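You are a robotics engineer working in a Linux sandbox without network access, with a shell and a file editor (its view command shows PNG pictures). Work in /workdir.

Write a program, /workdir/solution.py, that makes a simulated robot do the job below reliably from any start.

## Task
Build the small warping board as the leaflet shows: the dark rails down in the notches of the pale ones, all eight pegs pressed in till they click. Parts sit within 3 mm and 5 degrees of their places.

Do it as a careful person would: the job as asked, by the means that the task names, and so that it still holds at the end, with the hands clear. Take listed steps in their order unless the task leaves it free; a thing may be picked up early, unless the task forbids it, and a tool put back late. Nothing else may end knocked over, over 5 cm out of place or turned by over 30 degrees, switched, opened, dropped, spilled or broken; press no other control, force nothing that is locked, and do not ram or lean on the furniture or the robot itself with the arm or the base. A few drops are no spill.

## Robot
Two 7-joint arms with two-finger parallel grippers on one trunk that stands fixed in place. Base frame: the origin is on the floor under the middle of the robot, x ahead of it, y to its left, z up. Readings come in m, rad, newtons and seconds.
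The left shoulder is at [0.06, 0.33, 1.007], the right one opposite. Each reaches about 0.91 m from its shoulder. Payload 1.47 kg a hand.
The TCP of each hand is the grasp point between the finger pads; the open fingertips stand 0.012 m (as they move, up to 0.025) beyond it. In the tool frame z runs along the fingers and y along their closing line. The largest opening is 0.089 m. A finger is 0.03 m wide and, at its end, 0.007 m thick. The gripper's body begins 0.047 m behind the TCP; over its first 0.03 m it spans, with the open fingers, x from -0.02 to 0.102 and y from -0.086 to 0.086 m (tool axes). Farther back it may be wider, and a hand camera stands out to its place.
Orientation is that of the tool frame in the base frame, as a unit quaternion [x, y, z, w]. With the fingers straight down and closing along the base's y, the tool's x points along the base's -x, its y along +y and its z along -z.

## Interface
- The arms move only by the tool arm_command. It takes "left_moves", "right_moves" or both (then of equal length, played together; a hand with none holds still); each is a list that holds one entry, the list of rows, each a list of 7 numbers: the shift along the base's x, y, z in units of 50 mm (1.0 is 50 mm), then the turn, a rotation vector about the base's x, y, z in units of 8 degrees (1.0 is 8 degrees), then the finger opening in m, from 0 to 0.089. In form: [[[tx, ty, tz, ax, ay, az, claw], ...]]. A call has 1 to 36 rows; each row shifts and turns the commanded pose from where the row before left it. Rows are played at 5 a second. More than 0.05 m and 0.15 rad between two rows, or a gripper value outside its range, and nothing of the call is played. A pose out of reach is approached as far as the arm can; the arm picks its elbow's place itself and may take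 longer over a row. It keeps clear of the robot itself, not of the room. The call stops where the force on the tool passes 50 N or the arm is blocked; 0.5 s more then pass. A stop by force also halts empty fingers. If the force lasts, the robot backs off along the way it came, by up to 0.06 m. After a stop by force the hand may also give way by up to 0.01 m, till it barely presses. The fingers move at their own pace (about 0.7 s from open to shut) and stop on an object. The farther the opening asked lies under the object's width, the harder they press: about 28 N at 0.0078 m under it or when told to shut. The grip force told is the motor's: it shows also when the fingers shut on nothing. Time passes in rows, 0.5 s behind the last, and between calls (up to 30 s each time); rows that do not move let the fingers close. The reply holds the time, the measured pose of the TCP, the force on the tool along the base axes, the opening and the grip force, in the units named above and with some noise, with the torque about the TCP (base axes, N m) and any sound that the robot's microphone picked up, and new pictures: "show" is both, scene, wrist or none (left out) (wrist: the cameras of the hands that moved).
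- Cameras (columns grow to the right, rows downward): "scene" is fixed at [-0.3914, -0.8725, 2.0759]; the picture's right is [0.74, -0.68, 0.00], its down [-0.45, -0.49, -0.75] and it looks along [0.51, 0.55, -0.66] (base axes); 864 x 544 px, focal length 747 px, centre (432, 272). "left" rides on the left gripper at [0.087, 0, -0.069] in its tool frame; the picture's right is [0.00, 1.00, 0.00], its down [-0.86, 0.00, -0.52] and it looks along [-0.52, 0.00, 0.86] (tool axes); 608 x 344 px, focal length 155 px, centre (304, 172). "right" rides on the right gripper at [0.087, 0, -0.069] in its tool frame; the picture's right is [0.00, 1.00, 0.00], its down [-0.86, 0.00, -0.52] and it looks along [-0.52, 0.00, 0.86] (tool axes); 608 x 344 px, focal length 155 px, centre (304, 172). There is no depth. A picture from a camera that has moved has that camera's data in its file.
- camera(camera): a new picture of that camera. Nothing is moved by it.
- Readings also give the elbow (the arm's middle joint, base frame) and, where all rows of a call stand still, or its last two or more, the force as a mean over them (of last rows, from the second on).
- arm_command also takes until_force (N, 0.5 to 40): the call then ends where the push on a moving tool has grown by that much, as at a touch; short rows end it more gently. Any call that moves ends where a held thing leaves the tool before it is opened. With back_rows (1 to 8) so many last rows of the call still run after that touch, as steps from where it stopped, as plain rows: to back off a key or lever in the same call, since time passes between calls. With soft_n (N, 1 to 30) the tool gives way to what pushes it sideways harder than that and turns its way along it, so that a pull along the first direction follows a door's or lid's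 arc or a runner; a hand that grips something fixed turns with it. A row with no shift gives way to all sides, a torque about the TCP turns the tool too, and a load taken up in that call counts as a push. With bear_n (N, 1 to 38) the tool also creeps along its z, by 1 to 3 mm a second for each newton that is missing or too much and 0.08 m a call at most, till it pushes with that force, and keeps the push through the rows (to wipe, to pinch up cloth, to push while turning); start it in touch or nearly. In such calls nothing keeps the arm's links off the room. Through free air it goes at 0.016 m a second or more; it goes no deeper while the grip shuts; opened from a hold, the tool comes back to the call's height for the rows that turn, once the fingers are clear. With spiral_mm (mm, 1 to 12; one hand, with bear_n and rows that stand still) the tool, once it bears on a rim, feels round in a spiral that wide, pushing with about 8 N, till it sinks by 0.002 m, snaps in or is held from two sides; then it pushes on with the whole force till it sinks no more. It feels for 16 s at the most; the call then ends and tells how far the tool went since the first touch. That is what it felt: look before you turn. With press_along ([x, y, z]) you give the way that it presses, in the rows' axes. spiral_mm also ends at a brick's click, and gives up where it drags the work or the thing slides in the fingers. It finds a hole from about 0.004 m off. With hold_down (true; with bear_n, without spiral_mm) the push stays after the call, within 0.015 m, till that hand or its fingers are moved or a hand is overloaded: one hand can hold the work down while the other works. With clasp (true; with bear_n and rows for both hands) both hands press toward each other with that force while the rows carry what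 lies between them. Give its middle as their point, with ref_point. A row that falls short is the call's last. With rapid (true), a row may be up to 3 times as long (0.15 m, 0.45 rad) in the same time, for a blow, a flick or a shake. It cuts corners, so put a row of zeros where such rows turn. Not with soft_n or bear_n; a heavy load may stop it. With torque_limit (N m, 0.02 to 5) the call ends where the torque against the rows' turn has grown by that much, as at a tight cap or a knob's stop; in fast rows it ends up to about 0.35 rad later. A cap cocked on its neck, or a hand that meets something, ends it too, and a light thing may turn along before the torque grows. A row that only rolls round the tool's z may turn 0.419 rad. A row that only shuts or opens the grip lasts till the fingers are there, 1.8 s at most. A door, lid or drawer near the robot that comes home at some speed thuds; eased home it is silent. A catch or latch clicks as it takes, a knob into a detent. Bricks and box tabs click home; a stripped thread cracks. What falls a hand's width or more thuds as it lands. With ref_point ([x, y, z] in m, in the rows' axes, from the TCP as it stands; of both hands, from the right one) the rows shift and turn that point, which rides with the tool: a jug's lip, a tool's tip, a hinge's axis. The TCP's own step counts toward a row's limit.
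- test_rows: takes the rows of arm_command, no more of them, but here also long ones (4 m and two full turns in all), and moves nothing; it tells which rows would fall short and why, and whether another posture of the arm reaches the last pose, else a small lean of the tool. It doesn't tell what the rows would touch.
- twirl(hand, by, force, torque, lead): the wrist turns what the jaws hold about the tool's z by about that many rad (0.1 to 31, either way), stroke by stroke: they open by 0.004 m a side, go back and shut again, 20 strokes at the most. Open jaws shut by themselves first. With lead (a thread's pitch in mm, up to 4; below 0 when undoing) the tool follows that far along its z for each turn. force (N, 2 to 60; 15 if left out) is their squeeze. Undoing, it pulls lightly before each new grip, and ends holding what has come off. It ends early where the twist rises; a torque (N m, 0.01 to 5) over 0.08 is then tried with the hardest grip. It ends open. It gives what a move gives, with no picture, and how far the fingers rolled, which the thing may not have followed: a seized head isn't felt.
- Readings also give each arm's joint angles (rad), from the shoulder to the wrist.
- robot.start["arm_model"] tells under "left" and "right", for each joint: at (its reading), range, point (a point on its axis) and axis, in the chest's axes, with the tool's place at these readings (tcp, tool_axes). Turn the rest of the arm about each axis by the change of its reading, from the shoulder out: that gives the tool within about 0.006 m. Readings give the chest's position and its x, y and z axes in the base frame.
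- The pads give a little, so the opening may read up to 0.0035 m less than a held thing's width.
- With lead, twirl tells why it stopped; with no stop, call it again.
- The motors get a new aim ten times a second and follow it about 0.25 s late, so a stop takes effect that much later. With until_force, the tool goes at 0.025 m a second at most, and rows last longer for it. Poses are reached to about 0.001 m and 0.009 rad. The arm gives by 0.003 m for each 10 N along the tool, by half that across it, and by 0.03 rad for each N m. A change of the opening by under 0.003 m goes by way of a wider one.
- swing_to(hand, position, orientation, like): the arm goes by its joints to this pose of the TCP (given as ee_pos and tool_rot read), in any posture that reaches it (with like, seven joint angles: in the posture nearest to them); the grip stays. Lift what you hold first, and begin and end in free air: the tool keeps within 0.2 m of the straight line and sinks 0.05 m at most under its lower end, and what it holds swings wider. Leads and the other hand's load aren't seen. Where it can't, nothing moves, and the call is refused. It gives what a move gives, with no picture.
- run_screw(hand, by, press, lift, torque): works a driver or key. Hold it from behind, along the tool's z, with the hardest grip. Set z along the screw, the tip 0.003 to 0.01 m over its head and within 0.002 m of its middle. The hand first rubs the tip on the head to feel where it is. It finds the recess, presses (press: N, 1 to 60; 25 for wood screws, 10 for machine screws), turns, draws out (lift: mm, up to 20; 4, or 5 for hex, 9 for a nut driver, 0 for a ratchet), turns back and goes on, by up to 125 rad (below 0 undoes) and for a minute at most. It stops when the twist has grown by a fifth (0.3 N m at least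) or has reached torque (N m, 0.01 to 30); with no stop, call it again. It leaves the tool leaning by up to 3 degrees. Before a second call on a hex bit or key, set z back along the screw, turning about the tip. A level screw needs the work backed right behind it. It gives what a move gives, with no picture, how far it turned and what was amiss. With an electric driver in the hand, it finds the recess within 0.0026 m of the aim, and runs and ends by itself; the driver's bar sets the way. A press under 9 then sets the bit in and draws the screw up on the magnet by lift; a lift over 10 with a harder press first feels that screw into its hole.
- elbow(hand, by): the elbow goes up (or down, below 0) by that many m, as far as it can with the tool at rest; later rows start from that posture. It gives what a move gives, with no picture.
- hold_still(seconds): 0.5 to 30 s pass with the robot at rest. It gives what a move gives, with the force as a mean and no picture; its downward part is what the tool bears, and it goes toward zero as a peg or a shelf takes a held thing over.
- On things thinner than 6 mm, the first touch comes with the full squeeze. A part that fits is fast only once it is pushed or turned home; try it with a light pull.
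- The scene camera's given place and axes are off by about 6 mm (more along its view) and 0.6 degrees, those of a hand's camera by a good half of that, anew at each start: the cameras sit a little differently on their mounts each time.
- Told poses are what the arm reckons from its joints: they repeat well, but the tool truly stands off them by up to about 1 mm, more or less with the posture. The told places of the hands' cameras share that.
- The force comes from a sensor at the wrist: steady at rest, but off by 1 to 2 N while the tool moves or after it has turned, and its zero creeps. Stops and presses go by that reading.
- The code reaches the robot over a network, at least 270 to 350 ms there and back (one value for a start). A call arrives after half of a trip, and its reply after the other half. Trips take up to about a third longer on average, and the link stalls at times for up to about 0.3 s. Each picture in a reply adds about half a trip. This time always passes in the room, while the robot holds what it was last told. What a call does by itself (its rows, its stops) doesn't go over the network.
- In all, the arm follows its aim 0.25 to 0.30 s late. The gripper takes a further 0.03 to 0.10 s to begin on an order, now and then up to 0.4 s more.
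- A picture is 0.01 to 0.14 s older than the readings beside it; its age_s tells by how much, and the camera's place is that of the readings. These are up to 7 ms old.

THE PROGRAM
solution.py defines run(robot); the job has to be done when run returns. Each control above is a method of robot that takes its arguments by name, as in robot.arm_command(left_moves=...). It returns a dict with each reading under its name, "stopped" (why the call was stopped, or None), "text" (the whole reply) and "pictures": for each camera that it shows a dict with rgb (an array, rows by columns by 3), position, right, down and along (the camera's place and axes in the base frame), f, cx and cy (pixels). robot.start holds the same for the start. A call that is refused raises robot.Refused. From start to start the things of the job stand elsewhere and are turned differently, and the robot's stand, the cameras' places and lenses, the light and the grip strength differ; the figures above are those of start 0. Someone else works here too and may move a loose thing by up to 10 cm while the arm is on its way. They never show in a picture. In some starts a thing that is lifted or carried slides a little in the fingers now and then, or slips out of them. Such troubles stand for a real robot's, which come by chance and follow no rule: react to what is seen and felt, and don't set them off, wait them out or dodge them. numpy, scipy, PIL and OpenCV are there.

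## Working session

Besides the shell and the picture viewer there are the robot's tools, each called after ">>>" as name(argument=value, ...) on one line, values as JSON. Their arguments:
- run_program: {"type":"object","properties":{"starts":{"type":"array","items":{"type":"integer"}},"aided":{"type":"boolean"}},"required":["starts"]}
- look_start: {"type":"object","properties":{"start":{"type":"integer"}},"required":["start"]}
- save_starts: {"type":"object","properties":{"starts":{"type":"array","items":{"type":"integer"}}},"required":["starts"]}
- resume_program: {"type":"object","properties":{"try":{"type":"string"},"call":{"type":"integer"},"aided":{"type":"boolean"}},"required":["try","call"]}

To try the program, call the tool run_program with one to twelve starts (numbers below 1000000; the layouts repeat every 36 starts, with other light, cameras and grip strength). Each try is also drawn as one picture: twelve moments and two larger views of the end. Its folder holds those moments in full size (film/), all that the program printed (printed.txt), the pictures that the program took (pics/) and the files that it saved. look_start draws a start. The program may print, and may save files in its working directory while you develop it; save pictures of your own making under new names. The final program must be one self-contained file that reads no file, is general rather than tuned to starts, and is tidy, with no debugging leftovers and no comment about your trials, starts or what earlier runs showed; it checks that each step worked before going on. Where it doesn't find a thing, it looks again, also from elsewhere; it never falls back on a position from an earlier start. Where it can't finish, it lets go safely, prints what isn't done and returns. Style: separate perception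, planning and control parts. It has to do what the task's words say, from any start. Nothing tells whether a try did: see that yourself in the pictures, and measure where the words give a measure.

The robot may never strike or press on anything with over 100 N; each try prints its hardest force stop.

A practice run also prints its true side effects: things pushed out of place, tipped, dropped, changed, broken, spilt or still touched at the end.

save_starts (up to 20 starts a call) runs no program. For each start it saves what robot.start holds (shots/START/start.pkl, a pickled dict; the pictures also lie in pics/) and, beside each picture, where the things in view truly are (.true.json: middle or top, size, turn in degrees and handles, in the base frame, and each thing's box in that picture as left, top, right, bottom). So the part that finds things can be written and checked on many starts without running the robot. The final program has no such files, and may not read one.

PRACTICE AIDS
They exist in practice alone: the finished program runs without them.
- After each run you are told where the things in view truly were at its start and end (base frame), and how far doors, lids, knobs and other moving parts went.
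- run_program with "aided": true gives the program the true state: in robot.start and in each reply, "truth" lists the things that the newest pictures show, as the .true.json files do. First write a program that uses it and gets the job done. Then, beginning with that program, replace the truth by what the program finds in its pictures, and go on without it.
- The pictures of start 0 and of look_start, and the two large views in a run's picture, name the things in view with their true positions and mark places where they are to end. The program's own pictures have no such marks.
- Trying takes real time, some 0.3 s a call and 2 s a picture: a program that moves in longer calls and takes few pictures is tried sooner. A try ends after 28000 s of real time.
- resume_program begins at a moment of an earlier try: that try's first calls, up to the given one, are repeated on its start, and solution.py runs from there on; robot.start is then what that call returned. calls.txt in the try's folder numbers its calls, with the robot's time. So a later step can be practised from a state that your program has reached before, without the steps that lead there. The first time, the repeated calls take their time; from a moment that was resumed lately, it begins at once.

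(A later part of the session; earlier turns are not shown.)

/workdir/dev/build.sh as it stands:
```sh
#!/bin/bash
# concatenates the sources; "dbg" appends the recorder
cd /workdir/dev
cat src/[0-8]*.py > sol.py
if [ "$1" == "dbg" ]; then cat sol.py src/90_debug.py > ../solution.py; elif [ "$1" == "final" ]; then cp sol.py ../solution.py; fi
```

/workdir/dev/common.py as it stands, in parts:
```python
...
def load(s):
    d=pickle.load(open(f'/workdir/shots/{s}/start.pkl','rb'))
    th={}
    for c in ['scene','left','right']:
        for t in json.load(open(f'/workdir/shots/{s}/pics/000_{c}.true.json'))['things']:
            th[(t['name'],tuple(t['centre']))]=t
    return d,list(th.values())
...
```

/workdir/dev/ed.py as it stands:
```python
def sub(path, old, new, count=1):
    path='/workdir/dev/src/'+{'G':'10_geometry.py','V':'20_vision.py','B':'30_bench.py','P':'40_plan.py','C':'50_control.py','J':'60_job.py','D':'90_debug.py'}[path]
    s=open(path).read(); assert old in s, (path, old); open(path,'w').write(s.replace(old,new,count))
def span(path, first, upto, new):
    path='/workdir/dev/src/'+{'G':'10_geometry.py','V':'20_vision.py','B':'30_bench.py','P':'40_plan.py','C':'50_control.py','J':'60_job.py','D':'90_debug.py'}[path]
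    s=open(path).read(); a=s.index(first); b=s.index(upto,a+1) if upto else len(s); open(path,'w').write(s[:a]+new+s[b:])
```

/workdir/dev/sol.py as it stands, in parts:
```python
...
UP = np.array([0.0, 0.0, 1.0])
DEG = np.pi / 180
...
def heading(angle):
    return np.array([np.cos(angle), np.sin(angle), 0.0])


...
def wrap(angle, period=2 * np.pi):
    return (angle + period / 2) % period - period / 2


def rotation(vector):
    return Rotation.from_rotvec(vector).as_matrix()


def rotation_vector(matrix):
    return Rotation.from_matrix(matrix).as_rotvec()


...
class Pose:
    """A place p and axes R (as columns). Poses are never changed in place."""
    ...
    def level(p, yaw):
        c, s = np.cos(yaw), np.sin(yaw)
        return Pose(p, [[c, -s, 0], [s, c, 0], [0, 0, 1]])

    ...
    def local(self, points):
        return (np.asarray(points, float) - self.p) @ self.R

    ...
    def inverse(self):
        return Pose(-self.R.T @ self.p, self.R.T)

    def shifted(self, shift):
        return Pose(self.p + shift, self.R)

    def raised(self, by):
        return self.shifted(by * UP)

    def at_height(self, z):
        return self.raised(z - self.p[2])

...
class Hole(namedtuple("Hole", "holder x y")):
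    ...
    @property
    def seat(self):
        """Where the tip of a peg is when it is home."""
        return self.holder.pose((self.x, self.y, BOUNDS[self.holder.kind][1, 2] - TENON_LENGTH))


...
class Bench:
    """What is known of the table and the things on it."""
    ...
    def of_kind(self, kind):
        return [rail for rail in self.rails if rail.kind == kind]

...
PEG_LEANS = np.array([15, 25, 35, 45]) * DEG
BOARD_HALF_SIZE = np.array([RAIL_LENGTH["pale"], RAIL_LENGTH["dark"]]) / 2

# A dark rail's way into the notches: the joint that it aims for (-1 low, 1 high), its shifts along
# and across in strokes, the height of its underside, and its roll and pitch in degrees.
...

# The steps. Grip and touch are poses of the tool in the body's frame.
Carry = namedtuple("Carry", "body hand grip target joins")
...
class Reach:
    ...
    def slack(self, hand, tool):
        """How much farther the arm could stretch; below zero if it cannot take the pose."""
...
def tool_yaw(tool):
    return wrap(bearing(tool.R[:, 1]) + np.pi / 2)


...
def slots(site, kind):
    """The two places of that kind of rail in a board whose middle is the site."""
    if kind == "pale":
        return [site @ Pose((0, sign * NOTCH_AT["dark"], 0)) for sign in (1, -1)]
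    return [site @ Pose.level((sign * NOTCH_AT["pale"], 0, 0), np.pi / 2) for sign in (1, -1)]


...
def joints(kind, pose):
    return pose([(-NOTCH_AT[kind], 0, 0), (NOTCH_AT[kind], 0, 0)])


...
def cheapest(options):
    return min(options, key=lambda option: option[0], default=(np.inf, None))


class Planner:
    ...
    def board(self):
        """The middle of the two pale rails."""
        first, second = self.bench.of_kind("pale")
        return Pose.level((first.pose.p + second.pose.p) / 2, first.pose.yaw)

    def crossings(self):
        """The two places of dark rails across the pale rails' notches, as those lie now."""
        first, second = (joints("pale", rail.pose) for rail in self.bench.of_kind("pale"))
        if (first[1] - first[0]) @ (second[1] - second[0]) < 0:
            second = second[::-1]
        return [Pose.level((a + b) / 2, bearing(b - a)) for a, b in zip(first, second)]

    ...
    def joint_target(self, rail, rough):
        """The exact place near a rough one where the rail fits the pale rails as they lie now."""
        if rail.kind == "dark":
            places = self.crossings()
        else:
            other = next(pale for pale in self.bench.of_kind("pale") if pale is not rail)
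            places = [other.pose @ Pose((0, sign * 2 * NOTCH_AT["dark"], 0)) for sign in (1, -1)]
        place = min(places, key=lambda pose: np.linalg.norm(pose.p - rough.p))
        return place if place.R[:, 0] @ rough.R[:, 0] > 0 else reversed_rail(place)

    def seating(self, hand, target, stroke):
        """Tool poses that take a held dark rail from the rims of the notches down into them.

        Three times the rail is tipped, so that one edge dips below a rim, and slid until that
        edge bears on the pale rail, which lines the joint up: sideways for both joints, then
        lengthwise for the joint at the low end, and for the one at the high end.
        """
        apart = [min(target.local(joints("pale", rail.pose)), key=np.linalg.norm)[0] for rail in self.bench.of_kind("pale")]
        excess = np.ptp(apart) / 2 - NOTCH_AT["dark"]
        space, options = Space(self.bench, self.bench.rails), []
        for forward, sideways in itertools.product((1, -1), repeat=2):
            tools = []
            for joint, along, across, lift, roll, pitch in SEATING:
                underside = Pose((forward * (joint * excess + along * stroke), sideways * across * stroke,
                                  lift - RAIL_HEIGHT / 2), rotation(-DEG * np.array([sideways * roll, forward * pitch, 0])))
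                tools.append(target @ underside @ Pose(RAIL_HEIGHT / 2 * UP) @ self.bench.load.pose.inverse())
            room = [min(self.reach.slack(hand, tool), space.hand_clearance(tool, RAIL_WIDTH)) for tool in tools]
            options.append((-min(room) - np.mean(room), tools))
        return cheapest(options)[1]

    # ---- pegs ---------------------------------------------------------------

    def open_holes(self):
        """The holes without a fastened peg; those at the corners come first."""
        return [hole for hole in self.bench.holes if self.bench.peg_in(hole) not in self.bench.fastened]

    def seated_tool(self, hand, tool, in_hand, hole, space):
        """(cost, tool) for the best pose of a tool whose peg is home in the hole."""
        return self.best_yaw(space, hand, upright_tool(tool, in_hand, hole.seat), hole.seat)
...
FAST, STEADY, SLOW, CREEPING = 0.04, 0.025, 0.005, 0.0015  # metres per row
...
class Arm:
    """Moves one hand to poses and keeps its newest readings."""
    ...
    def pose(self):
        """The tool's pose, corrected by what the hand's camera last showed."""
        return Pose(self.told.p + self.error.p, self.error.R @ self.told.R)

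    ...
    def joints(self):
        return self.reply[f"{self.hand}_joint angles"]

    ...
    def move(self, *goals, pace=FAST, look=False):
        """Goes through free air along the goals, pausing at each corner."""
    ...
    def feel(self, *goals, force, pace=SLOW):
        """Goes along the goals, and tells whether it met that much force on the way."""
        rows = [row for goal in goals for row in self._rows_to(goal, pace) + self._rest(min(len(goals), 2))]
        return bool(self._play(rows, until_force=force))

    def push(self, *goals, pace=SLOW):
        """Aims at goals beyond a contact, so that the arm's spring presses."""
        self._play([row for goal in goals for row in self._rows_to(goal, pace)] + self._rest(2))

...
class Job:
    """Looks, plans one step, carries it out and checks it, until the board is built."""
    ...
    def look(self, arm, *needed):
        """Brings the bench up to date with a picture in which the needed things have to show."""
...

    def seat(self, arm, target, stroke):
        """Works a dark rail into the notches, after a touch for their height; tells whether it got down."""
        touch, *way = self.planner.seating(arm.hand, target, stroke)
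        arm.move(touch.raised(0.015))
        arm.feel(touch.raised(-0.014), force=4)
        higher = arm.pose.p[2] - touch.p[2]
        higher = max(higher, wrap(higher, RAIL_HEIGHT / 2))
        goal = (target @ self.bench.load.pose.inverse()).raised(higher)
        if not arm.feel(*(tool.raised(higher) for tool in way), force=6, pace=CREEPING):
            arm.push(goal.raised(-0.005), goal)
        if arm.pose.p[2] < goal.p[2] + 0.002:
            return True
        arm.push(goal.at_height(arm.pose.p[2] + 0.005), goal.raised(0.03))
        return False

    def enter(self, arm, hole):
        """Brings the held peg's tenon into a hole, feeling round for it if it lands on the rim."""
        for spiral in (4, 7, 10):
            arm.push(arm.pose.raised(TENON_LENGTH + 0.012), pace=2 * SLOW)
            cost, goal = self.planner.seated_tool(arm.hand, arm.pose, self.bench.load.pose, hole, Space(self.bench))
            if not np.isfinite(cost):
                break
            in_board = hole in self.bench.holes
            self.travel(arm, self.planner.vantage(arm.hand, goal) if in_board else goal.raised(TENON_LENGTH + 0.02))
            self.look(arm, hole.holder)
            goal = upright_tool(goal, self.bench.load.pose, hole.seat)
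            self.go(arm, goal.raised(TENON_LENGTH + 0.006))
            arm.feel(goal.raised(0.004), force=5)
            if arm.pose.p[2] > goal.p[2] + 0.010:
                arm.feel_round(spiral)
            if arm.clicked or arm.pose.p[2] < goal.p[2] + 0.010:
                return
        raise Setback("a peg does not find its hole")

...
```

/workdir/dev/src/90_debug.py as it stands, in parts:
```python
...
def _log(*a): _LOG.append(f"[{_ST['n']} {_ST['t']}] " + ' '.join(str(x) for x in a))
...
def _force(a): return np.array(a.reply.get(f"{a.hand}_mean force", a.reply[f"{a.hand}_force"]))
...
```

>>> run_program(starts=[4,8,9], aided=true)

```text
start 4: the program ran to its end; ended at 343 s after 141 calls; force stops 0; side effects: sb short0 is still touched; picture: runs/015_start4/film.png
truly, at the start (base frame, m): long pale rail middle [0.59, -0.056, 0.75], turned -87.0 degrees; long pale rail middle [0.78, -0.061, 0.75], turned 85.0 degrees; short dark rail middle [0.654, -0.229, 0.75], turned -89.0 degrees; short dark rail middle [0.921, -0.296, 0.75], turned 61.0 degrees; board peg middle [0.603, 0.332, 0.793], turned 177.0 degrees; board peg middle [0.6, 0.282, 0.793], turned 177.0 degrees; board peg middle [0.598, 0.232, 0.793], turned 177.0 degrees; board peg middle [0.595, 0.182, 0.793], turned 177.0 degrees; board peg middle [0.663, 0.329, 0.793], turned 177.0 degrees; board peg middle [0.66, 0.279, 0.793], turned 177.0 degrees; board peg middle [0.658, 0.229, 0.793], turned 177.0 degrees; board peg middle [0.655, 0.179, 0.793], turned 177.0 degrees; door lever middle [0.389, 0.672, 1.021], turned to -0.0 degrees (shut 0.0, open 40.0); door middle [0.1, 0.672, 0.999], turned to 0.0 degrees (shut 0.0, open 100.0)
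truly, at the end (base frame, m): long pale rail middle [0.603, -0.12, 0.75], turned -88.0 degrees; long pale rail middle [0.748, -0.116, 0.75], turned 91.0 degrees; short dark rail middle [0.678, -0.233, 0.758], turned 1.0 degrees; short dark rail middle [0.921, -0.296, 0.75], turned 61.0 degrees; board peg middle [0.603, 0.332, 0.793], turned 177.0 degrees; board peg middle [0.6, 0.282, 0.793], turned 177.0 degrees; board peg middle [0.598, 0.232, 0.793], turned 177.0 degrees; board peg middle [0.595, 0.182, 0.793], turned 177.0 degrees; board peg middle [0.663, 0.329, 0.793], turned 177.0 degrees; board peg middle [0.66, 0.279, 0.793], turned 177.0 degrees; board peg middle [0.658, 0.229, 0.793], turned 177.0 degrees; board peg middle [0.655, 0.179, 0.793], turned 177.0 degrees; door lever middle [0.389, 0.672, 1.021], turned to -0.0 degrees (shut 0.0, open 40.0); door middle [0.1, 0.672, 0.999], turned to 0.0 degrees (shut 0.0, open 100.0); peg stand middle [0.629, 0.256, 0.752], turned -93.0 degrees; leaflet middle [0.973, 0.098, 0.873], turned -89.0 degrees
truly, parts that move: door lever turns from 0 (shut) to 40 (open) degrees: -0 at the start, -0 to -0 on the way, -0 at the end; door turns from 0 (shut) to 100 (open) degrees: 0 at the start, 0 to 0 on the way, 0 at the end
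Taking stock: a dark rail is not where it was.
CRASH RuntimeError: end of experiment

start 8: the program ran to its end; ended at 307 s after 127 calls; force stops 0; side effects: sb short1 is still touched; picture: runs/015_start8/film.png
truly, at the start (base frame, m): long pale rail middle [0.61, -0.091, 0.75], turned -91.0 degrees; long pale rail middle [0.799, -0.246, 0.75], turned 76.0 degrees; short dark rail middle [0.544, -0.168, 0.75], turned 92.0 degrees; short dark rail middle [0.583, -0.414, 0.75], turned -72.0 degrees; board peg middle [0.603, 0.294, 0.793], turned -172.0 degrees; board peg middle [0.61, 0.244, 0.793], turned -172.0 degrees; board peg middle [0.617, 0.195, 0.793], turned -172.0 degrees; board peg middle [0.625, 0.146, 0.793], turned -172.0 degrees; board peg middle [0.662, 0.303, 0.793], turned -172.0 degrees; board peg middle [0.669, 0.253, 0.793], turned -172.0 degrees; board peg middle [0.677, 0.204, 0.793], turned -172.0 degrees; board peg middle [0.684, 0.154, 0.793], turned -172.0 degrees; peg stand middle [0.643, 0.224, 0.752], turned -82.0 degrees; door lever middle [0.339, 0.622, 1.021], turned to -0.0 degrees (shut 0.0, open 40.0)
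truly, at the end (base frame, m): long pale rail middle [0.72, -0.081, 0.75], turned -90.0 degrees; long pale rail middle [0.576, -0.081, 0.75], turned 90.0 degrees; short dark rail middle [0.648, -0.195, 0.75], turned 180.0 degrees; short dark rail middle [0.648, 0.033, 0.75], turned 0.0 degrees; board peg middle [0.603, 0.294, 0.793], turned -172.0 degrees; board peg middle [0.61, 0.244, 0.793], turned -172.0 degrees; board peg middle [0.617, 0.195, 0.793], turned -172.0 degrees; board peg middle [0.625, 0.146, 0.793], turned -172.0 degrees; board peg middle [0.662, 0.303, 0.793], turned -172.0 degrees; board peg middle [0.669, 0.253, 0.793], turned -172.0 degrees; board peg middle [0.677, 0.204, 0.793], turned -172.0 degrees; board peg middle [0.684, 0.154, 0.793], turned -172.0 degrees; peg stand middle [0.643, 0.224, 0.752], turned -82.0 degrees; door lever middle [0.339, 0.622, 1.021], turned to -0.0 degrees (shut 0.0, open 40.0); leaflet middle [0.91, 0.144, 0.873], turned -96.0 degrees; door middle [0.05, 0.622, 0.999], turned to 0.0 degrees (shut 0.0, open 100.0)
truly, parts that move: door lever turns from 0 (shut) to 40 (open) degrees: -0 at the start, -0 to -0 on the way, -0 at the end; door turns from 0 (shut) to 100 (open) degrees: 0 at the start, 0 to 0 on the way, 0 at the end
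CRASH RuntimeError: end of experiment

start 9: the program ran to its end; ended at 250 s after 108 calls; force stops 0; side effects: sb short0 is still touched; picture: runs/015_start9/film.png
truly, at the start (base frame, m): long pale rail middle [0.599, -0.055, 0.75], turned -83.0 degrees; long pale rail middle [0.722, 0.002, 0.75], turned 96.0 degrees; short dark rail middle [0.652, -0.276, 0.75], turned -15.0 degrees; short dark rail middle [0.7, -0.371, 0.75], turned -176.0 degrees; board peg middle [0.59, 0.401, 0.793], turned -171.0 degrees; board peg middle [0.598, 0.352, 0.793], turned -171.0 degrees; board peg middle [0.606, 0.303, 0.793], turned -171.0 degrees; board peg middle [0.614, 0.253, 0.793], turned -171.0 degrees; board peg middle [0.649, 0.411, 0.793], turned -171.0 degrees; board peg middle [0.658, 0.362, 0.793], turned -171.0 degrees; board peg middle [0.666, 0.312, 0.793], turned -171.0 degrees; board peg middle [0.674, 0.263, 0.793], turned -171.0 degrees; door lever middle [0.339, 0.722, 1.021], turned to -0.0 degrees (shut 0.0, open 40.0); door middle [0.05, 0.722, 0.999], turned to 0.0 degrees (shut 0.0, open 100.0)
truly, at the end (base frame, m): long pale rail middle [0.582, 0.041, 0.75], turned -90.0 degrees; long pale rail middle [0.724, 0.04, 0.75], turned 90.0 degrees; short dark rail middle [0.653, -0.073, 0.757], turned 0.0 degrees; short dark rail middle [0.7, -0.371, 0.75], turned -176.0 degrees; board peg middle [0.59, 0.401, 0.793], turned -171.0 degrees; board peg middle [0.598, 0.352, 0.793], turned -171.0 degrees; board peg middle [0.606, 0.303, 0.793], turned -171.0 degrees; board peg middle [0.614, 0.253, 0.793], turned -171.0 degrees; board peg middle [0.649, 0.411, 0.793], turned -171.0 degrees; board peg middle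 [0.658, 0.362, 0.793], turned -171.0 degrees; board peg middle [0.666, 0.312, 0.793], turned -171.0 degrees; board peg middle [0.674, 0.263, 0.793], turned -171.0 degrees; leaflet middle [0.899, 0.166, 0.873], turned -85.0 degrees; door lever middle [0.339, 0.722, 1.021], turned to -0.0 degrees (shut 0.0, open 40.0); peg stand middle [0.632, 0.332, 0.752], turned -81.0 degrees
truly, parts that move: door lever turns from 0 (shut) to 40 (open) degrees: -0 at the start, -0 to -0 on the way, -0 at the end; door turns from 0 (shut) to 100 (open) degrees: 0 at the start, 0 to 0 on the way, 0 at the end
CRASH RuntimeError: end of experiment
```

```bash
cd /workdir/runs && for s in 4 9 8; do echo == $s; grep -h " X \|SEAT\|pales:" 015_start$s/log.txt | cut -c1-230; done
```

```text
== 4
[51 138.5]   pales: shear 1.05 spacing -0.16 -0.07
[52 142.3]   pales: shear 0.59 spacing 0.39 0.71
[56 153.1]   pales: shear 0.09 spacing 0.09 0.23
[64 174.1]   pales: shear 1.52 spacing -0.03 -0.24
[64 174.1]   pales: shear 1.51 spacing 0.01 -0.15
[66 182.0]   pales: shear 0.68 spacing 0.14 0.30
[79 208.3]   pales: shear -0.21 spacing -0.97 -0.87
[80 216.1]   pales: shear -0.21 spacing -0.97 -0.87
[84 226.9]   pales: shear 0.25 spacing -1.14 -0.91
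[89 235.9]   pales: shear 0.05 spacing -1.43 -1.13
[91 240.0]   pales: shear -0.27 spacing -1.47 -1.33
[95 249.5]   pales: shear -0.12 spacing -1.36 -1.30
[98 254.4] X 0 want [-0.9 -4.  20. ] miss [ 0.5 -0.8 -0.2] [-0.1  0.   0.3] vis [0.2 0.2 0.2] -0.1 rel[0.4 4.3 19.9 y-0.47] at[0.2 -0.6] rel[-0.6 4.3 20.0 y-0.25] at[-0.8 -0.1] F [-0.3 -0.  -0. ]
[100 260.0] X 1 want [-0.9 -1.  19.1] miss [ 0.5  1.  -0.9] [ 0.3 -0.1 -0.3] vis [ 0.1 -0.3  0.1] 0.0 rel[0.4 1.2 18.3 y-0.00] at[0.2 -0.6] rel[-0.8 2.4 18.3 y0.18] at[-1.1 -0.1] F [ 0.2  0.1 -0.4]
[102 263.7] X 2 want [-0.9  2.8 19.1] miss [ 0.5  0.7 -0.4] [ 0.2 -0.1 -0.3] vis [ 0.1  0.  -0. ] 0.0 rel[1.1 0.9 18.5 y0.43] at[0.8 2.9] rel[-1.0 0.9 18.7 y0.03] at[-1.2 2.2] F [ 0.3 -0.9 -0.9]
[104 269.5] X 3 want [-0.9  2.6 15.8] miss [ 0.3  1.2 -0.2] [-0.1  0.  -0.2] vis [0.1 0.  0.2] -0.0 rel[1.6 -0.7 15.7 y0.31] at[1.1 3.3] rel[-0.5 -0.2 15.7 y-0.08] at[-1.0 3.4] F [-0.1 -0.2 -0.4]
[106 273.7] X 4 want [-1.4  0.  13. ] miss [-0.   1.2 -0.3] [ 0.   0.  -0.1] vis [ 0.3 -0.1 -0.1] -0.1 rel[1.1 -0.0 8.9 y0.04] at[0.5 1.3] rel[-0.3 2.6 16.5 y-0.02] at[-0.7 3.4] F [ 0.1  0.2 -0.1]
[108 277.2] X 5 want [ 2.  0. 13.] miss [0.  1.  0.2] [ 0.  -0.1 -0.3] vis [-0.  -0.1 -0. ] -0.0 rel[-0.2 0.0 9.4 y0.64] at[2.3 1.1] rel[-1.0 2.7 17.0 y0.78] at[1.7 3.2] F [-0.4 -0.2 -0.6]
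[110 280.7] X 6 want [ 2.8 -0.   9.7] miss [ 0.1  0.9 -0.4] [ 0.   0.  -0.1] vis [-0.2  0.   0.2] -0.2 rel[-0.1 -0.1 5.6 y0.62] at[2.9 1.1] rel[-0.7 2.9 13.5 y0.98] at[2.5 3.5] F [ 0.1  0.3 -0.9]
[112 284.4] X 7 want [-2.8  0.   9.2] miss [ 0.6  1.5 -0.5] [ 0.   0.  -0.1] vis [0.  0.  0.2] -0.1 rel[0.2 0.0 5.1 y-0.50] at[-1.6 1.7] rel[-0.3 2.2 12.8 y-0.13] at[-1.8 3.4] F [-0.2 -0.4 -0.7]
[114 287.8] X 8 want [-2.8  0.   5.5] miss [0.8 0.7 1.4] [-0.1 -0.2 -0.3] vis [-0.   0.6 -0.1] -0.2 rel[0.3 -0.0 2.7 y-0.43] at[-1.4 1.6] rel[-0.2 2.7 11.1 y-0.00] at[-1.7 3.6] F [0.8 0.6 1.8]
[116 291.4] X 9 want [0.6 0.  5.5] miss [-0.9  1.1  1. ] [-0.2 -0.3 -0.2] vis [ 0.2 -0.   0.2] -0.2 rel[0.2 -0.1 2.4 y-0.13] at[0.4 1.1] rel[-0.4 2.7 11.0 y0.04] at[0.0 3.5] F [-1.9 -0.1  3.4]
[118 294.9] X 10 want [ 1.6 -0.   3.7] miss [-0.5  1.   2.5] [-0.3 -0.6 -0.2] vis [-0.3  0.1  0.5] -1.1 rel[0.1 -0.2 2.3 y0.12] at[1.1 1.0] rel[-0.3 2.7 11.1 y-0.04] at[1.0 3.6] F [-0.7 -0.1  0.8]
[118 294.9] SEAT False
[120 300.2]   pales: shear -4.12 spacing -0.53 0.29
[123 305.2] X 0 want [-2.2 -6.  20. ] miss [ 0.1  0.7 -0.4] [-0.1 -0.2  0.1] vis [ 0.2 -0.   0.3] 2.7 rel[2.9 5.4 22.9 y-1.52] at[0.0 -0.0] rel[1.0 5.3 16.7 y-2.17] at[-1.7 0.1] F [ 0.3  0.3 -1. ]
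[125 310.9] X 1 want [-2.2 -2.  18.2] miss [-0.   0.3  0. ] [ 0.2 -0.   0.1] vis [ 0.4 -0.   0.5] 2.7 rel[2.8 3.7 21.7 y-1.29] at[0.0 -0.0] rel[0.9 3.5 15.1 y-1.97] at[-1.7 0.1] F [-0.8 -0.1 -0.5]
[127 314.4] X 2 want [-2.2  3.7 18.2] miss [ 0.3 -0.5  0.1] [ 0.2 -0.   0. ] vis [ 0.  -0.   0.5] 2.6 rel[2.8 -1.2 22.2 y-1.24] at[0.0 -0.0] rel[1.6 1.5 15.5 y-1.59] at[-1.1 2.8] F [ 0.5 -1.1 -0.4]
[129 320.1] X 3 want [-2.2  3.9 14.9] miss [0.4 0.5 0.7] [ 0.1  0.3 -0.3] vis [ 0.3 -0.3  0.4] 2.7 rel[3.2 -0.2 19.6 y-0.86] at[0.9 4.2] rel[1.5 0.3 12.3 y-1.56] at[-0.7 4.2] F [-0.3  0.3 -0.4]
[131 324.4] X 4 want [-2.7 -0.  12.2] miss [-0.3 -0.   1. ] [ 0.3  0.  -0.2] vis [ 0.3 -0.1  0.4] 2.6 rel[2.8 0.4 13.1 y-1.30] at[0.2 0.5] rel[1.2 0.9 14.1 y-1.99] at[-1.4 0.7] F [ 0.4  0.5 -0.8]
[133 328.1] X 5 want [ 2.4  0.  12.2] miss [-0.3 -0.1  0.6] [ 0.3  0.2 -0.2] vis [ 0.2 -0.   0.6] 2.5 rel[-0.0 0.5 12.9 y-0.56] at[2.4 0.6] rel[0.0 0.9 13.8 y-0.91] at[2.5 0.6] F [-0.2 -0.5 -0.6]
[135 331.5] X 6 want [3.6 0.  8.9] miss [0.  0.1 0.3] [ 0.3  0.  -0.3] vis [-0.   0.3  0.5] 2.6 rel[-0.2 -0.2 9.1 y-0.26] at[3.5 0.4] rel[0.1 0.4 10.1 y-0.47] at[3.7 0.6] F [-0.3  0.4 -0.3]
[137 335.3] X 7 want [-3.2 -0.   8.4] miss [-0.1 -0.2  0.9] [ 0.3 -0.1 -0.3] vis [ 0.4 -0.   0.2] 2.6 rel[-0.0 -0.2 9.0 y-0.96] at[-2.8 -0.2] rel[1.0 0.7 10.1 y-2.12] at[-1.8 0.2] F [ 0.5 -0.5 -0.5]
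[139 338.7] X 8 want [-3.2 -0.   4.7] miss [1.1 0.1 3.9] [ 0.2 -0.5 -0.2] vis [ 0.1 -0.1  0.4] 2.6 rel[-0.2 0.1 7.8 y-0.68] at[-2.1 0.4] rel[0.3 0.7 10.2 y-2.00] at[-1.6 0.5] F [-0.3  0.3  3.7]
[141 342.3] X 9 want [ 1.9 -0.   4.7] miss [0.2 0.4 2.5] [ 0.2 -0.4 -0.2] vis [ 0.2 -0.1  0.7] 1.2 rel[0.1 -0.4 5.1 y0.67] at[2.8 0.2] rel[-0.2 1.1 10.6 y-0.08] at[2.6 1.0] F [-0.2 -0.7  0.4]
[141 342.3] SEAT False
== 9
[54 137.8]   pales: shear 1.03 spacing 0.11 -0.15
[58 148.4]   pales: shear 1.03 spacing 0.11 -0.15
[62 158.1]   pales: shear 0.82 spacing -0.32 -0.00
[65 163.0] X 0 want [-1.6 -4.  20. ] miss [ 0.8 -0.1 -0.1] [-0.1  0.2  0.1] vis [0.1 0.4 0.1] 0.6 rel[0.9 4.1 21.0 y0.31] at[-0.0 0.3] rel[0.2 4.0 19.0 y-0.02] at[-0.8 0.3] F [ 0.  -0.1 -0.8]
[67 168.6] X 1 want [-1.6 -1.  19.4] miss [-0.5 -0.7 -0.6] [ 0.3 -0.2 -0. ] vis [-0.3  0.2 -0.2] 0.5 rel[2.4 3.4 18.7 y0.49] at[-0.0 0.3] rel[-0.2 3.5 17.9 y-0.23] at[-2.6 0.1] F [-0.1 -0.1 -0.6]
[69 171.9] X 2 want [-1.6  2.8 19.4] miss [-1.2 -0.8 -0.8] [ 0.3 -0.2 -0. ] vis [ 0.   0.3 -0.4] 0.5 rel[2.9 -0.3 18.6 y0.46] at[-0.0 0.3] rel[0.1 -0.1 18.0 y-0.31] at[-2.8 0.2] F [-0.1 -0.1 -0.7]
[71 177.5] X 3 want [-1.6  2.6 16. ] miss [-1.  -0.1 -0.3] [ 0.1 -0.2 -0. ] vis [ 0.2  0.3 -0.2] 0.7 rel[2.7 -0.4 16.2 y0.59] at[0.1 2.5] rel[-0.3 -2.6 14.9 y-0.38] at[-2.9 0.0] F [ 0.   0.2 -0.7]
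[73 181.6] X 4 want [-2.1  0.  13.3] miss [-0.9 -0.1 -0.4] [ 0.4 -0.2 -0.3] vis [-0.   0.3 -0.3] 0.6 rel[2.4 -0.0 9.4 y0.48] at[-0.1 0.5] rel[-0.7 0.1 15.8 y-0.29] at[-3.1 0.0] F [ 0.   0.1 -0.6]
[75 185.0] X 5 want [ 1.3 -0.  13.3] miss [-1.1  0.2 -0.3] [ 0.4 -0.2 -0.3] vis [ 0.2  0.3 -0.2] 0.6 rel[-0.8 -0.4 9.5 y0.47] at[0.1 0.4] rel[-3.9 -0.3 15.8 y-0.30] at[-2.9 -0.0] F [-0.2 -0.  -0.7]
[77 188.6] X 6 want [ 2.1 -0.  10. ] miss [-0.8 -0.2  0. ] [ 0.4 -0.1 -0.3] vis [-0.2  0.3 -0.1] 0.5 rel[0.1 0.0 6.7 y0.87] at[1.6 0.5] rel[-4.6 0.1 12.9 y-0.25] at[-3.0 -0.0] F [-0.2  0.4 -0.3]
[79 192.0] X 7 want [-2.1 -0.   9.5] miss [-1.1 -0.2 -0.4] [ 0.4 -0.2 -0.3] vis [ 0.2  0.3 -0. ] 0.6 rel[-0.3 -0.0 5.8 y-0.44] at[-3.0 0.4] rel[-0.5 -0.3 12.3 y-0.34] at[-3.1 -0.4] F [ 0.2  0.1 -0.7]
[81 195.4] X 8 want [-2.1 -0.   5.8] miss [-0.6  0.2  1.7] [ 0.4 -0.5 -0.3] vis [ 0.5  0.3 -0.3] 0.6 rel[-0.1 -0.5 3.5 y-0.28] at[-2.1 0.3] rel[-1.0 -0.4 10.9 y-0.26] at[-2.7 -0.2] F [-0.9 -0.3  2.4]
[83 198.9] X 9 want [1.3 0.  5.8] miss [-1.3  0.1  1.2] [ 0.4 -0.5 -0.1] vis [ 0.2  0.3 -0.1] 0.3 rel[-0.3 -0.2 2.8 y0.27] at[0.2 0.4] rel[-2.3 -0.3 11.0 y0.02] at[-1.6 0.0] F [-0.   0.1  0.2]
[83 198.9] SEAT False
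[85 203.8]   pales: shear 0.51 spacing -0.68 -1.35
[88 208.7] X 0 want [-1.7 -6.  20. ] miss [ 0.3 -0.4  0.1] [-0.2  0.  -0. ] vis [-0.1  0.  -0.2] 0.2 rel[2.0 6.5 20.2 y0.22] at[0.4 0.1] rel[0.2 6.5 19.5 y-0.10] at[-1.4 0.1] F [-0.1 -0.   0.1]
[90 214.2] X 1 want [-1.7 -2.  19.4] miss [-0.4  0.4 -0.6] [ 0.2 -0.3 -0. ] vis [-0.  -0.2 -0.1] -0.1 rel[2.5 3.7 18.0 y0.29] at[0.5 0.2] rel[0.4 3.7 19.0 y-0.13] at[-1.5 -0.0] F [-0.   0.1 -0.2]
[92 217.8] X 2 want [-1.7  3.7 19.4] miss [ 0.4 -0.1 -1. ] [ 0.2 -0.5  0. ] vis [-0.4 -0.2 -0.1] -0.0 rel[2.1 -1.5 18.1 y0.27] at[0.5 0.2] rel[0.1 -1.6 19.2 y-0.09] at[-1.4 -0.1] F [ 0.1 -0.1 -0.8]
[94 223.5] X 3 want [-1.7  3.9 16.1] miss [ 0.1  0.  -0.4] [ 0.3 -0.1 -0.1] vis [-0.1  0.  -0.2] -0.0 rel[3.2 -0.7 15.3 y0.62] at[1.5 3.3] rel[-0.2 -4.0 15.6 y-0.20] at[-1.9 0.0] F [ 0.   0.2 -0.8]
[96 227.6] X 4 want [-2.2  0.  13.4] miss [-0.2  0.3  0. ] [ 0.1 -0.4 -0.1] vis [-0.1 -0.1 -0.3] 0.1 rel[2.4 -0.1 9.0 y0.22] at[0.4 0.3] rel[-0.4 -0.1 17.3 y-0.26] at[-2.2 0.0] F [-0.1 -0.2 -0.5]
[98 231.2] X 5 want [ 2.9  0.  13.4] miss [ 0.7 -0.  -0.8] [ 0.1 -0.4 -0.1] vis [-0.2 -0.2 -0.2] 0.0 rel[-0.0 -0.1 8.2 y0.94] at[3.9 -0.3] rel[-6.1 -0.1 16.3 y-0.25] at[-1.9 -0.3] F [ 0.1  0.1 -0.5]
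[100 234.6] X 6 want [ 4.1  0.  10.1] miss [ 0.1 -0.2 -0.4] [ 0.1 -0.4 -0.1] vis [-0.2 -0.2 -0.2] 0.0 rel[0.2 0.0 5.4 y0.69] at[4.6 -0.3] rel[-6.7 0.2 13.4 y-0.24] at[-2.1 -0.2] F [-0.5  0.5 -0.6]
[102 238.8] X 7 want [-3.6  0.   9.6] miss [-0.1 -0.1 -0.5] [ 0.1 -0.4 -0.2] vis [-0.  -0.2 -0.3] -0.0 rel[-0.3 -0.2 4.5 y-0.59] at[-3.6 -0.3] rel[-0.7 -0.5 13.1 y-0.66] at[-3.7 -0.9] F [-0.2  0.1 -0.3]
[104 242.3] X 8 want [-3.6  0.   5.9] miss [ 0.2 -0.2  0.9] [ 0.2 -0.5 -0.2] vis [ 0.2 -0.2 -0.2] -0.0 rel[-0.1 -0.5 2.1 y-0.42] at[-3.1 -0.7] rel[-0.9 -0.6 11.0 y-0.68] at[-3.6 -1.1] F [0.6 0.1 1.7]
[106 245.9] X 9 want [1.5 0.  5.9] miss [-0.6 -0.   0.8] [ 0.2 -0.5  0. ] vis [-0.3  0.1 -0.1] -0.0 rel[0.4 -0.2 2.2 y0.30] at[1.2 -0.2] rel[-2.3 -0.4 11.0 y-0.14] at[-1.3 -0.0] F [-1.8  0.1  3.5]
[108 249.4] X 10 want [2.9 0.  4.1] miss [-0.1  0.1  2.6] [ 0.2 -1.   0.2] vis [-0.3 -0.1  0. ] -0.8 rel[0.3 -0.1 2.2 y0.17] at[3.1 -0.5] rel[-2.3 -0.2 11.2 y0.29] at[0.7 0.2] F [ 0.  -0.1  0.5]
[108 249.4] SEAT False
== 8
[61 164.0]   pales: shear -0.43 spacing -0.07 0.14
[63 171.9]   pales: shear -0.43 spacing -0.07 0.14
[67 182.3]   pales: shear -0.69 spacing -0.19 0.18
[70 187.3] X 0 want [-1.7 -4.  20. ] miss [-0.6  0.2  0.2] [-0.2 -0.  -0. ] vis [ 0.  -0.1  0. ] 0.2 rel[2.5 4.3 20.4 y0.22] at[0.1 0.4] rel[2.3 4.0 19.9 y0.24] at[-0.0 0.0] F [-0.1 -0.2  0.2]
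[72 192.9] X 1 want [-1.7 -1.  19.5] miss [-0.2 -0.5  0.7] [ 0.2 -0.  -0. ] vis [-0.   0.1 -0. ] 0.4 rel[2.3 4.0 20.3 y0.30] at[0.3 0.6] rel[1.9 3.7 19.5 y0.26] at[-0.1 0.3] F [-0.1  0.  -0.7]
[74 196.4] X 2 want [-1.7  2.8 19.5] miss [-0.4 -0.5  0.5] [ 0.2 -0.  -0. ] vis [ 0.2  0.  -0.3] 0.3 rel[2.7 0.9 20.1 y0.40] at[0.7 1.3] rel[2.3 0.7 19.4 y0.40] at[0.3 1.0] F [ 0.1 -0.9 -0.4]
[76 202.1] X 3 want [-1.7  2.6 16.2] miss [-0.6  0.7  1.4] [ 0.4 -0.1 -0. ] vis [ 0.1 -0.1 -0.1] 0.2 rel[3.3 0.4 17.6 y0.63] at[1.1 3.8] rel[2.6 -0.3 17.4 y0.49] at[0.5 2.9] F [ 0.1 -0.  -0.8]
[78 206.3] X 4 want [-2.2  0.  13.5] miss [-0.7  0.5  1.1] [0.1 0.1 0.1] vis [ 0.  -0.2 -0.2] 0.2 rel[2.4 0.6 11.1 y0.07] at[0.1 0.9] rel[1.9 0.3 17.7 y0.15] at[-0.2 0.7] F [ 0.1  0.3 -0.7]
[80 209.7] X 5 want [ 1.2  0.  13.5] miss [-1.   0.5  1.3] [0.1 0.1 0.1] vis [ 0.1 -0.2 -0.2] 0.2 rel[-0.8 0.4 11.1 y0.04] at[0.1 0.6] rel[-1.2 0.0 17.8 y0.10] at[-0.1 0.4] F [-0.1 -0.1 -0.7]
[82 213.2] X 6 want [ 2.   0.  10.2] miss [-0.7 -0.2  1.6] [0.1 0.1 0.1] vis [-0.2  0.2 -0.3] 0.2 rel[-0.4 0.7 8.1 y0.27] at[1.2 0.6] rel[-2.0 0.4 14.7 y0.10] at[-0.2 0.5] F [ 0.3 -0.1 -0.8]
[84 216.6] X 7 want [-2.  -0.   9.7] miss [-0.8  0.5  1.2] [0.1 0.1 0.1] vis [ 0.2 -0.1 -0. ] 0.2 rel[-0.6 0.4 7.4 y-0.86] at[-2.8 0.7] rel[2.0 -0.1 14.3 y0.12] at[-0.0 0.4] F [-0.2 -0.3 -0.6]
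[86 220.1] X 8 want [-2. -0.  6.] miss [-0.3  0.5  1.4] [ 0.1  0.1 -0. ] vis [-0.4 -0.3  0.1] 0.4 rel[-0.4 1.3 4.2 y-0.57] at[-2.8 1.6] rel[2.0 0.1 10.7 y0.23] at[-0.2 0.4] F [0.6 0.1 0.1]
[88 223.6] X 9 want [ 1.4 -0.   6. ] miss [-0.4  0.5  0.7] [0.1 0.1 0.1] vis [-0.2 -0.2 -0. ] 0.2 rel[-0.1 0.7 3.2 y0.34] at[1.0 0.9] rel[0.1 -0.1 10.1 y0.54] at[1.3 0.4] F [ 0.1 -0.2 -0.6]
[90 227.0] X 10 want [ 2.4 -0.   4.2] miss [-0.6  0.2  1.3] [ 0.  -0.3  0.1] vis [-0.1 -0.  -0.1] 0.2 rel[-0.7 0.9 2.9 y0.32] at[1.2 0.9] rel[-0.1 0.1 7.7 y0.59] at[1.9 0.4] F [-0.4  0.2 -0.8]
[92 230.8] X 11 want [ 0.  -0.   3.2] miss [-0.5  0.2  1.1] [0.2 0.2 0.1] vis [-0.1 -0.1 -0.2] 0.1 rel[-0.7 1.2 4.4 y-0.31] at[-1.3 1.1] rel[-0.0 0.1 3.8 y-0.12] at[-0.6 0.3] F [ 0.1 -0.1 -0.8]
[93 233.4] SEAT True
[96 237.8]   pales: shear 0.27 spacing -0.61 0.63
[97 241.6]   pales: shear 0.27 spacing -0.61 0.63
[101 254.6]   pales: shear 0.45 spacing -0.65 0.49
[104 259.6] X 0 want [-1.3  4.  20. ] miss [ 0.   0.4 -0.3] [ 0.1  0.2 -0.1] vis [-0.5 -0.1  0.3] -0.0 rel[1.6 -4.5 20.1 y-0.46] at[-0.2 -0.2] rel[1.0 -4.1 19.8 y-0.13] at[-0.8 0.2] F [-0.   0.1  0.2]
[106 265.3] X 1 want [-1.3  1.  19.1] miss [-0.4 -0.2 -0.7] [-0.3 -0.3 -0.1] vis [-0.6 -0.1  0.2] 0.0 rel[2.2 -2.5 18.1 y-0.38] at[0.1 0.2] rel[1.6 -2.4 18.8 y-0.06] at[-0.6 0.1] F [-0.1  0.2 -0. ]
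[108 268.9] X 2 want [-1.3 -2.8 19.1] miss [ 0.3 -0.3 -0.5] [-0.3 -0.3  0. ] vis [-0.5 -0.1  0.2] -0.0 rel[2.0 -0.6 18.4 y-0.57] at[0.6 -1.9] rel[1.6 -0.8 19.2 y-0.36] at[0.2 -2.2] F [-0.2  0.4 -0.8]
[110 274.6] X 3 want [-1.3 -2.6 15.7] miss [-0.2 -1.7 -0.5] [ 0.  -0.2 -0.1] vis [-0.7  0.2  0.4] -0.0 rel[3.1 0.4 15.3 y-0.70] at[1.0 -3.5] rel[2.8 0.4 15.9 y-0.52] at[0.7 -3.8] F [-0.1  0.2 -0.6]
[112 279.0] X 4 want [-1.8  0.  13. ] miss [ 0.1 -0.6 -0.2] [-0.2 -0.2 -0.2] vis [-0.4 -0.3  0.2] -0.1 rel[2.4 -0.5 9.1 y-0.36] at[0.9 -1.2] rel[1.9 -0.2 17.2 y-0.13] at[0.6 -1.6] F [ 0.  -0.3 -0.5]
[114 282.5] X 5 want [ 1.6  0.  13. ] miss [ 0.2 -1.1 -0.6] [-0.2 -0.2 -0.1] vis [-0.7 -0.2  0.3] -0.1 rel[-0.2 -0.2 8.7 y-0.65] at[1.5 -1.3] rel[-1.7 0.1 16.8 y-0.13] at[0.3 -1.5] F [ 0.   0.1 -0.9]
[116 286.0] X 6 want [2.4 0.  9.7] miss [-0.7 -1.   0.2] [-0.2 -0.2 -0.1] vis [-0.3 -0.3  0. ] -0.1 rel[-0.0 -0.4 5.9 y-0.69] at[1.8 -1.5] rel[-1.6 0.1 14.0 y-0.15] at[0.4 -1.5] F [ 0.1  0.1 -0.5]
[118 289.6] X 7 want [-2.4  0.   9.2] miss [ 0.5 -0.6 -0.6] [-0.2 -0.2 -0.1] vis [-0.3 -0.3  0.3] -0.0 rel[0.9 -0.5 5.0 y-0.14] at[-0.9 -1.2] rel[1.9 -0.3 13.1 y-0.10] at[0.3 -1.5] F [ 0.  -0.7 -0.9]
[120 293.0] X 8 want [-2.4  0.   5.5] miss [-0.  -1.1  0.6] [-0.2 -0.1 -0.1] vis [-0.2 -0.3  0.3] -0.1 rel[0.6 -0.8 2.6 y0.01] at[-1.8 -2.0] rel[2.4 0.0 10.5 y-0.13] at[0.2 -1.6] F [0.6 0.3 0.3]
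[122 296.5] X 9 want [1.  0.  5.5] miss [-0.5 -1.   0.4] [-0.2 -0.1 -0.2] vis [-0.5 -0.   0.1] 0.0 rel[-0.3 -0.9 2.2 y-0.38] at[-0.1 -1.8] rel[-0.3 0.0 9.9 y-0.10] at[0.1 -1.3] F [-0.6  0.1  0. ]
[124 300.0] X 10 want [2.  0.  3.7] miss [-0.2 -1.4  0.3] [ 0.  -0.3 -0.2] vis [-0.5  0.1  0.4] 0.0 rel[-0.1 -0.7 1.7 y-0.57] at[1.3 -1.6] rel[-0.0 0.1 7.0 y-0.37] at[1.4 -1.5] F [ 0.2  0.1 -0.3]
[126 303.9] X 11 want [-0.   0.   2.7] miss [ 0.2 -0.9 -0.3] [-0.1 -0.1 -0.2] vis [-0.3 -0.3  0.4] -0.1 rel[0.3 -0.8 2.6 y-0.34] at[0.2 -1.6] rel[-0.0 -0.1 3.0 y0.09] at[-0.1 -1.6] F [-0.  -0.1 -0.7]
[127 306.4] SEAT True
```

```bash
cd /workdir/dev && cat > e.py <<'EOF'
from ed import *
span('P', "# A dark rail's way into the notches", "# The steps.", "")
sub('P', "BOARD_HALF_SIZE =", "SEATING_TILT = 2.3 * DEG\nBOARD_HALF_SIZE =")
span('P', "    def seating(", "    # ---- pegs", '''    def seating(self, hand, target, stroke):
        """Tool poses that take a held dark rail from above the notches down into them.

        The rail is tipped so that one corner of each joint leads, and sinks in a diagonal zigzag.
        Once a corner has dipped below a rim, the next stroke pushes that pale rail into line.
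        """
        options = []
        for along, across in itertools.product((1, -1), repeat=2):
            tipped = rotation(-SEATING_TILT * np.array([across, along, 0]))
            diagonal = stroke * np.array([along, 1.3 * across, 0])
            way = [Pose((-1) ** left * diagonal + (0.0055 + 0.0005 * left) * UP, tipped) for left in range(42, -1, -1)]
            tools = [target @ pose @ self.bench.load.pose.inverse() for pose in way + [Pose(0.003 * UP)]]
            options.append((-min(self.reach.slack(hand, tool) for tool in tools[-3:-1]), tools))
        return cheapest(options)[1]

''')
sub('P', '''            places = self.crossings()
        else:''', '''            places = slots(self.board(), "dark")
        else:''')
sub('P', '''        return Pose.level((first.pose.p + second.pose.p) / 2, first.pose.yaw)''',
'''        skew = wrap(second.pose.yaw - first.pose.yaw, np.pi)
        return Pose.level((first.pose.p + second.pose.p) / 2, first.pose.yaw + skew / 2)''')
span('J', "    def seat(", "    def enter(", '''    def seat(self, arm, target, stroke):
        """Works a dark rail into the notches; tells whether it got down."""
        goal = target @ self.bench.load.pose.inverse()
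        above, *way = self.planner.seating(arm.hand, target, stroke)
        arm.move(above.raised(0.01), above)
        if not arm.feel(*way, force=5, pace=0.004):
            arm.push(goal.raised(-0.005), goal)
        if arm.pose.p[2] < goal.p[2] + 0.002:
            return True
        arm.push(goal.at_height(arm.pose.p[2] + 0.005), goal.raised(0.03))
        return False

''')
EOF
python e.py && cat > exp2.py <<'EOF'

def _state(self, arm, target, tool, tag):
    view = self.view(arm); load = self.bench.load
    seen, gone = Bench._track0(self.bench, [view])
    D = load.body.pose; out = []
    for rail in self.bench.of_kind('pale'):
        j = min(D.local(joints('pale', rail.pose)), key=np.linalg.norm)
        w = min(target.local(joints('pale', rail.pose)), key=np.linalg.norm)
        out.append((j[0], f"rel[{(j[0]-np.sign(j[0])*.072)*1e3:.1f} {j[1]*1e3:.1f} {-j[2]*1e3:.1f} y{wrap(rail.pose.yaw-D.yaw-np.pi/2,np.pi)/DEG:.2f}] at[{(w[0]-np.sign(w[0])*.072)*1e3:.1f} {w[1]*1e3:.1f}]"))
    want = target.inverse() @ tool @ _ST['lp']; got = target.inverse() @ arm.pose @ _ST['lp']; vis = target.inverse() @ D
    _log('X', tag, 'got', got.p * 1e3, rotation_vector(got.R) / DEG, 'vis', (vis.p - got.p) * 1e3, '%.1f' % (rotation_vector(vis.R @ got.R.T)[1] / DEG), *[o[1] for o in sorted(out)], 'F', _force(arm))
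_seat1 = Job.seat
_rng = np.random.default_rng(1)
_play0 = Arm._call
def _c(a, *x, **k):
    _play0(a, *x, **k)
    if k.get('until_force') and 'fz' in _ST: _ST['fz'].append(round(float(_force(a)[2]), 1))
Arm._call = _c
def _seat(self, arm, target, stroke):
    body = self.bench.load.body
    for rep in range(REPS):
        _ST['lp'] = self.bench.load.pose; _ST['fz'] = []
        t = target if rep == 0 else target @ Pose.level((*_rng.normal(0, 0.0005, 2), _rng.normal(0, 0.0004)), _rng.normal(0, 0.2 * DEG))
        goal = t @ self.bench.load.pose.inverse()
        above, *way = self.planner.seating(arm.hand, t, stroke)
        arm.move(above.raised(0.01), above)
        r = arm.feel(*way, force=5, pace=0.004)
        if not r: arm.push(goal.raised(-0.005), goal)
        ok = arm.pose.p[2] < goal.p[2] + 0.002
        _log('SEAT', ok, 'err', (target.inverse() @ t).p * 1e3, 'dir', (t.inverse() @ way[-2] @ _ST['lp']).p * 1e3, _ST.pop('fz'))
        _state(self, arm, target, goal, 'end')
        if rep == REPS - 1:
            if not ok: arm.push(goal.at_height(arm.pose.p[2] + 0.005), goal.raised(0.03))
            return ok
        if ok:
            inv = self.bench.load.pose.inverse(); s = _rng.choice([-1, 1]); R = rotation([0, s * 2.5 * DEG, 0]); d = np.zeros(3); d[_rng.integers(2)] = _rng.uniform(-.003, .003)
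            arm.push(t @ Pose((0, 0, 0.005)) @ inv, t @ Pose((0, 0, 0.010), R) @ inv, pace=0.002)
            arm.push(t @ Pose(d + (0, 0, 0.010), R) @ inv, pace=0.002)
            arm.push(t @ Pose(0.8 * d + (0, 0, 0.03), R) @ inv, pace=0.004)
        else: arm.push(goal.at_height(arm.pose.p[2] + 0.005), goal.raised(0.03))
        goal = target @ self.bench.load.pose.inverse()
        arm.move(goal.raised(0.045).shifted(-0.03 * heading(tool_yaw(goal))), look=True, pace=STEADY)
        self.look(arm, body, *self.bench.of_kind('pale'))
        target = self.planner.joint_target(body, target)
REPS = 5
Job.seat = _seat
Job.finish = lambda s: None
def _stop(*a): raise RuntimeError('end of experiment')
Job.insert = _stop
EOF
cat > bexp.sh <<'EOF'
#!/bin/bash
cd /workdir/dev; ./build.sh; (cat sol.py; echo; echo "Bench._track0 = Bench.track; Arm._feel0 = Arm.feel"; cat src/90_debug.py $1) > ../solution.py; python -c "import ast;ast.parse(open('/workdir/solution.py').read())"
EOF
chmod +x bexp.sh; ./bexp.sh exp2.py
```

```text
(no output)
```

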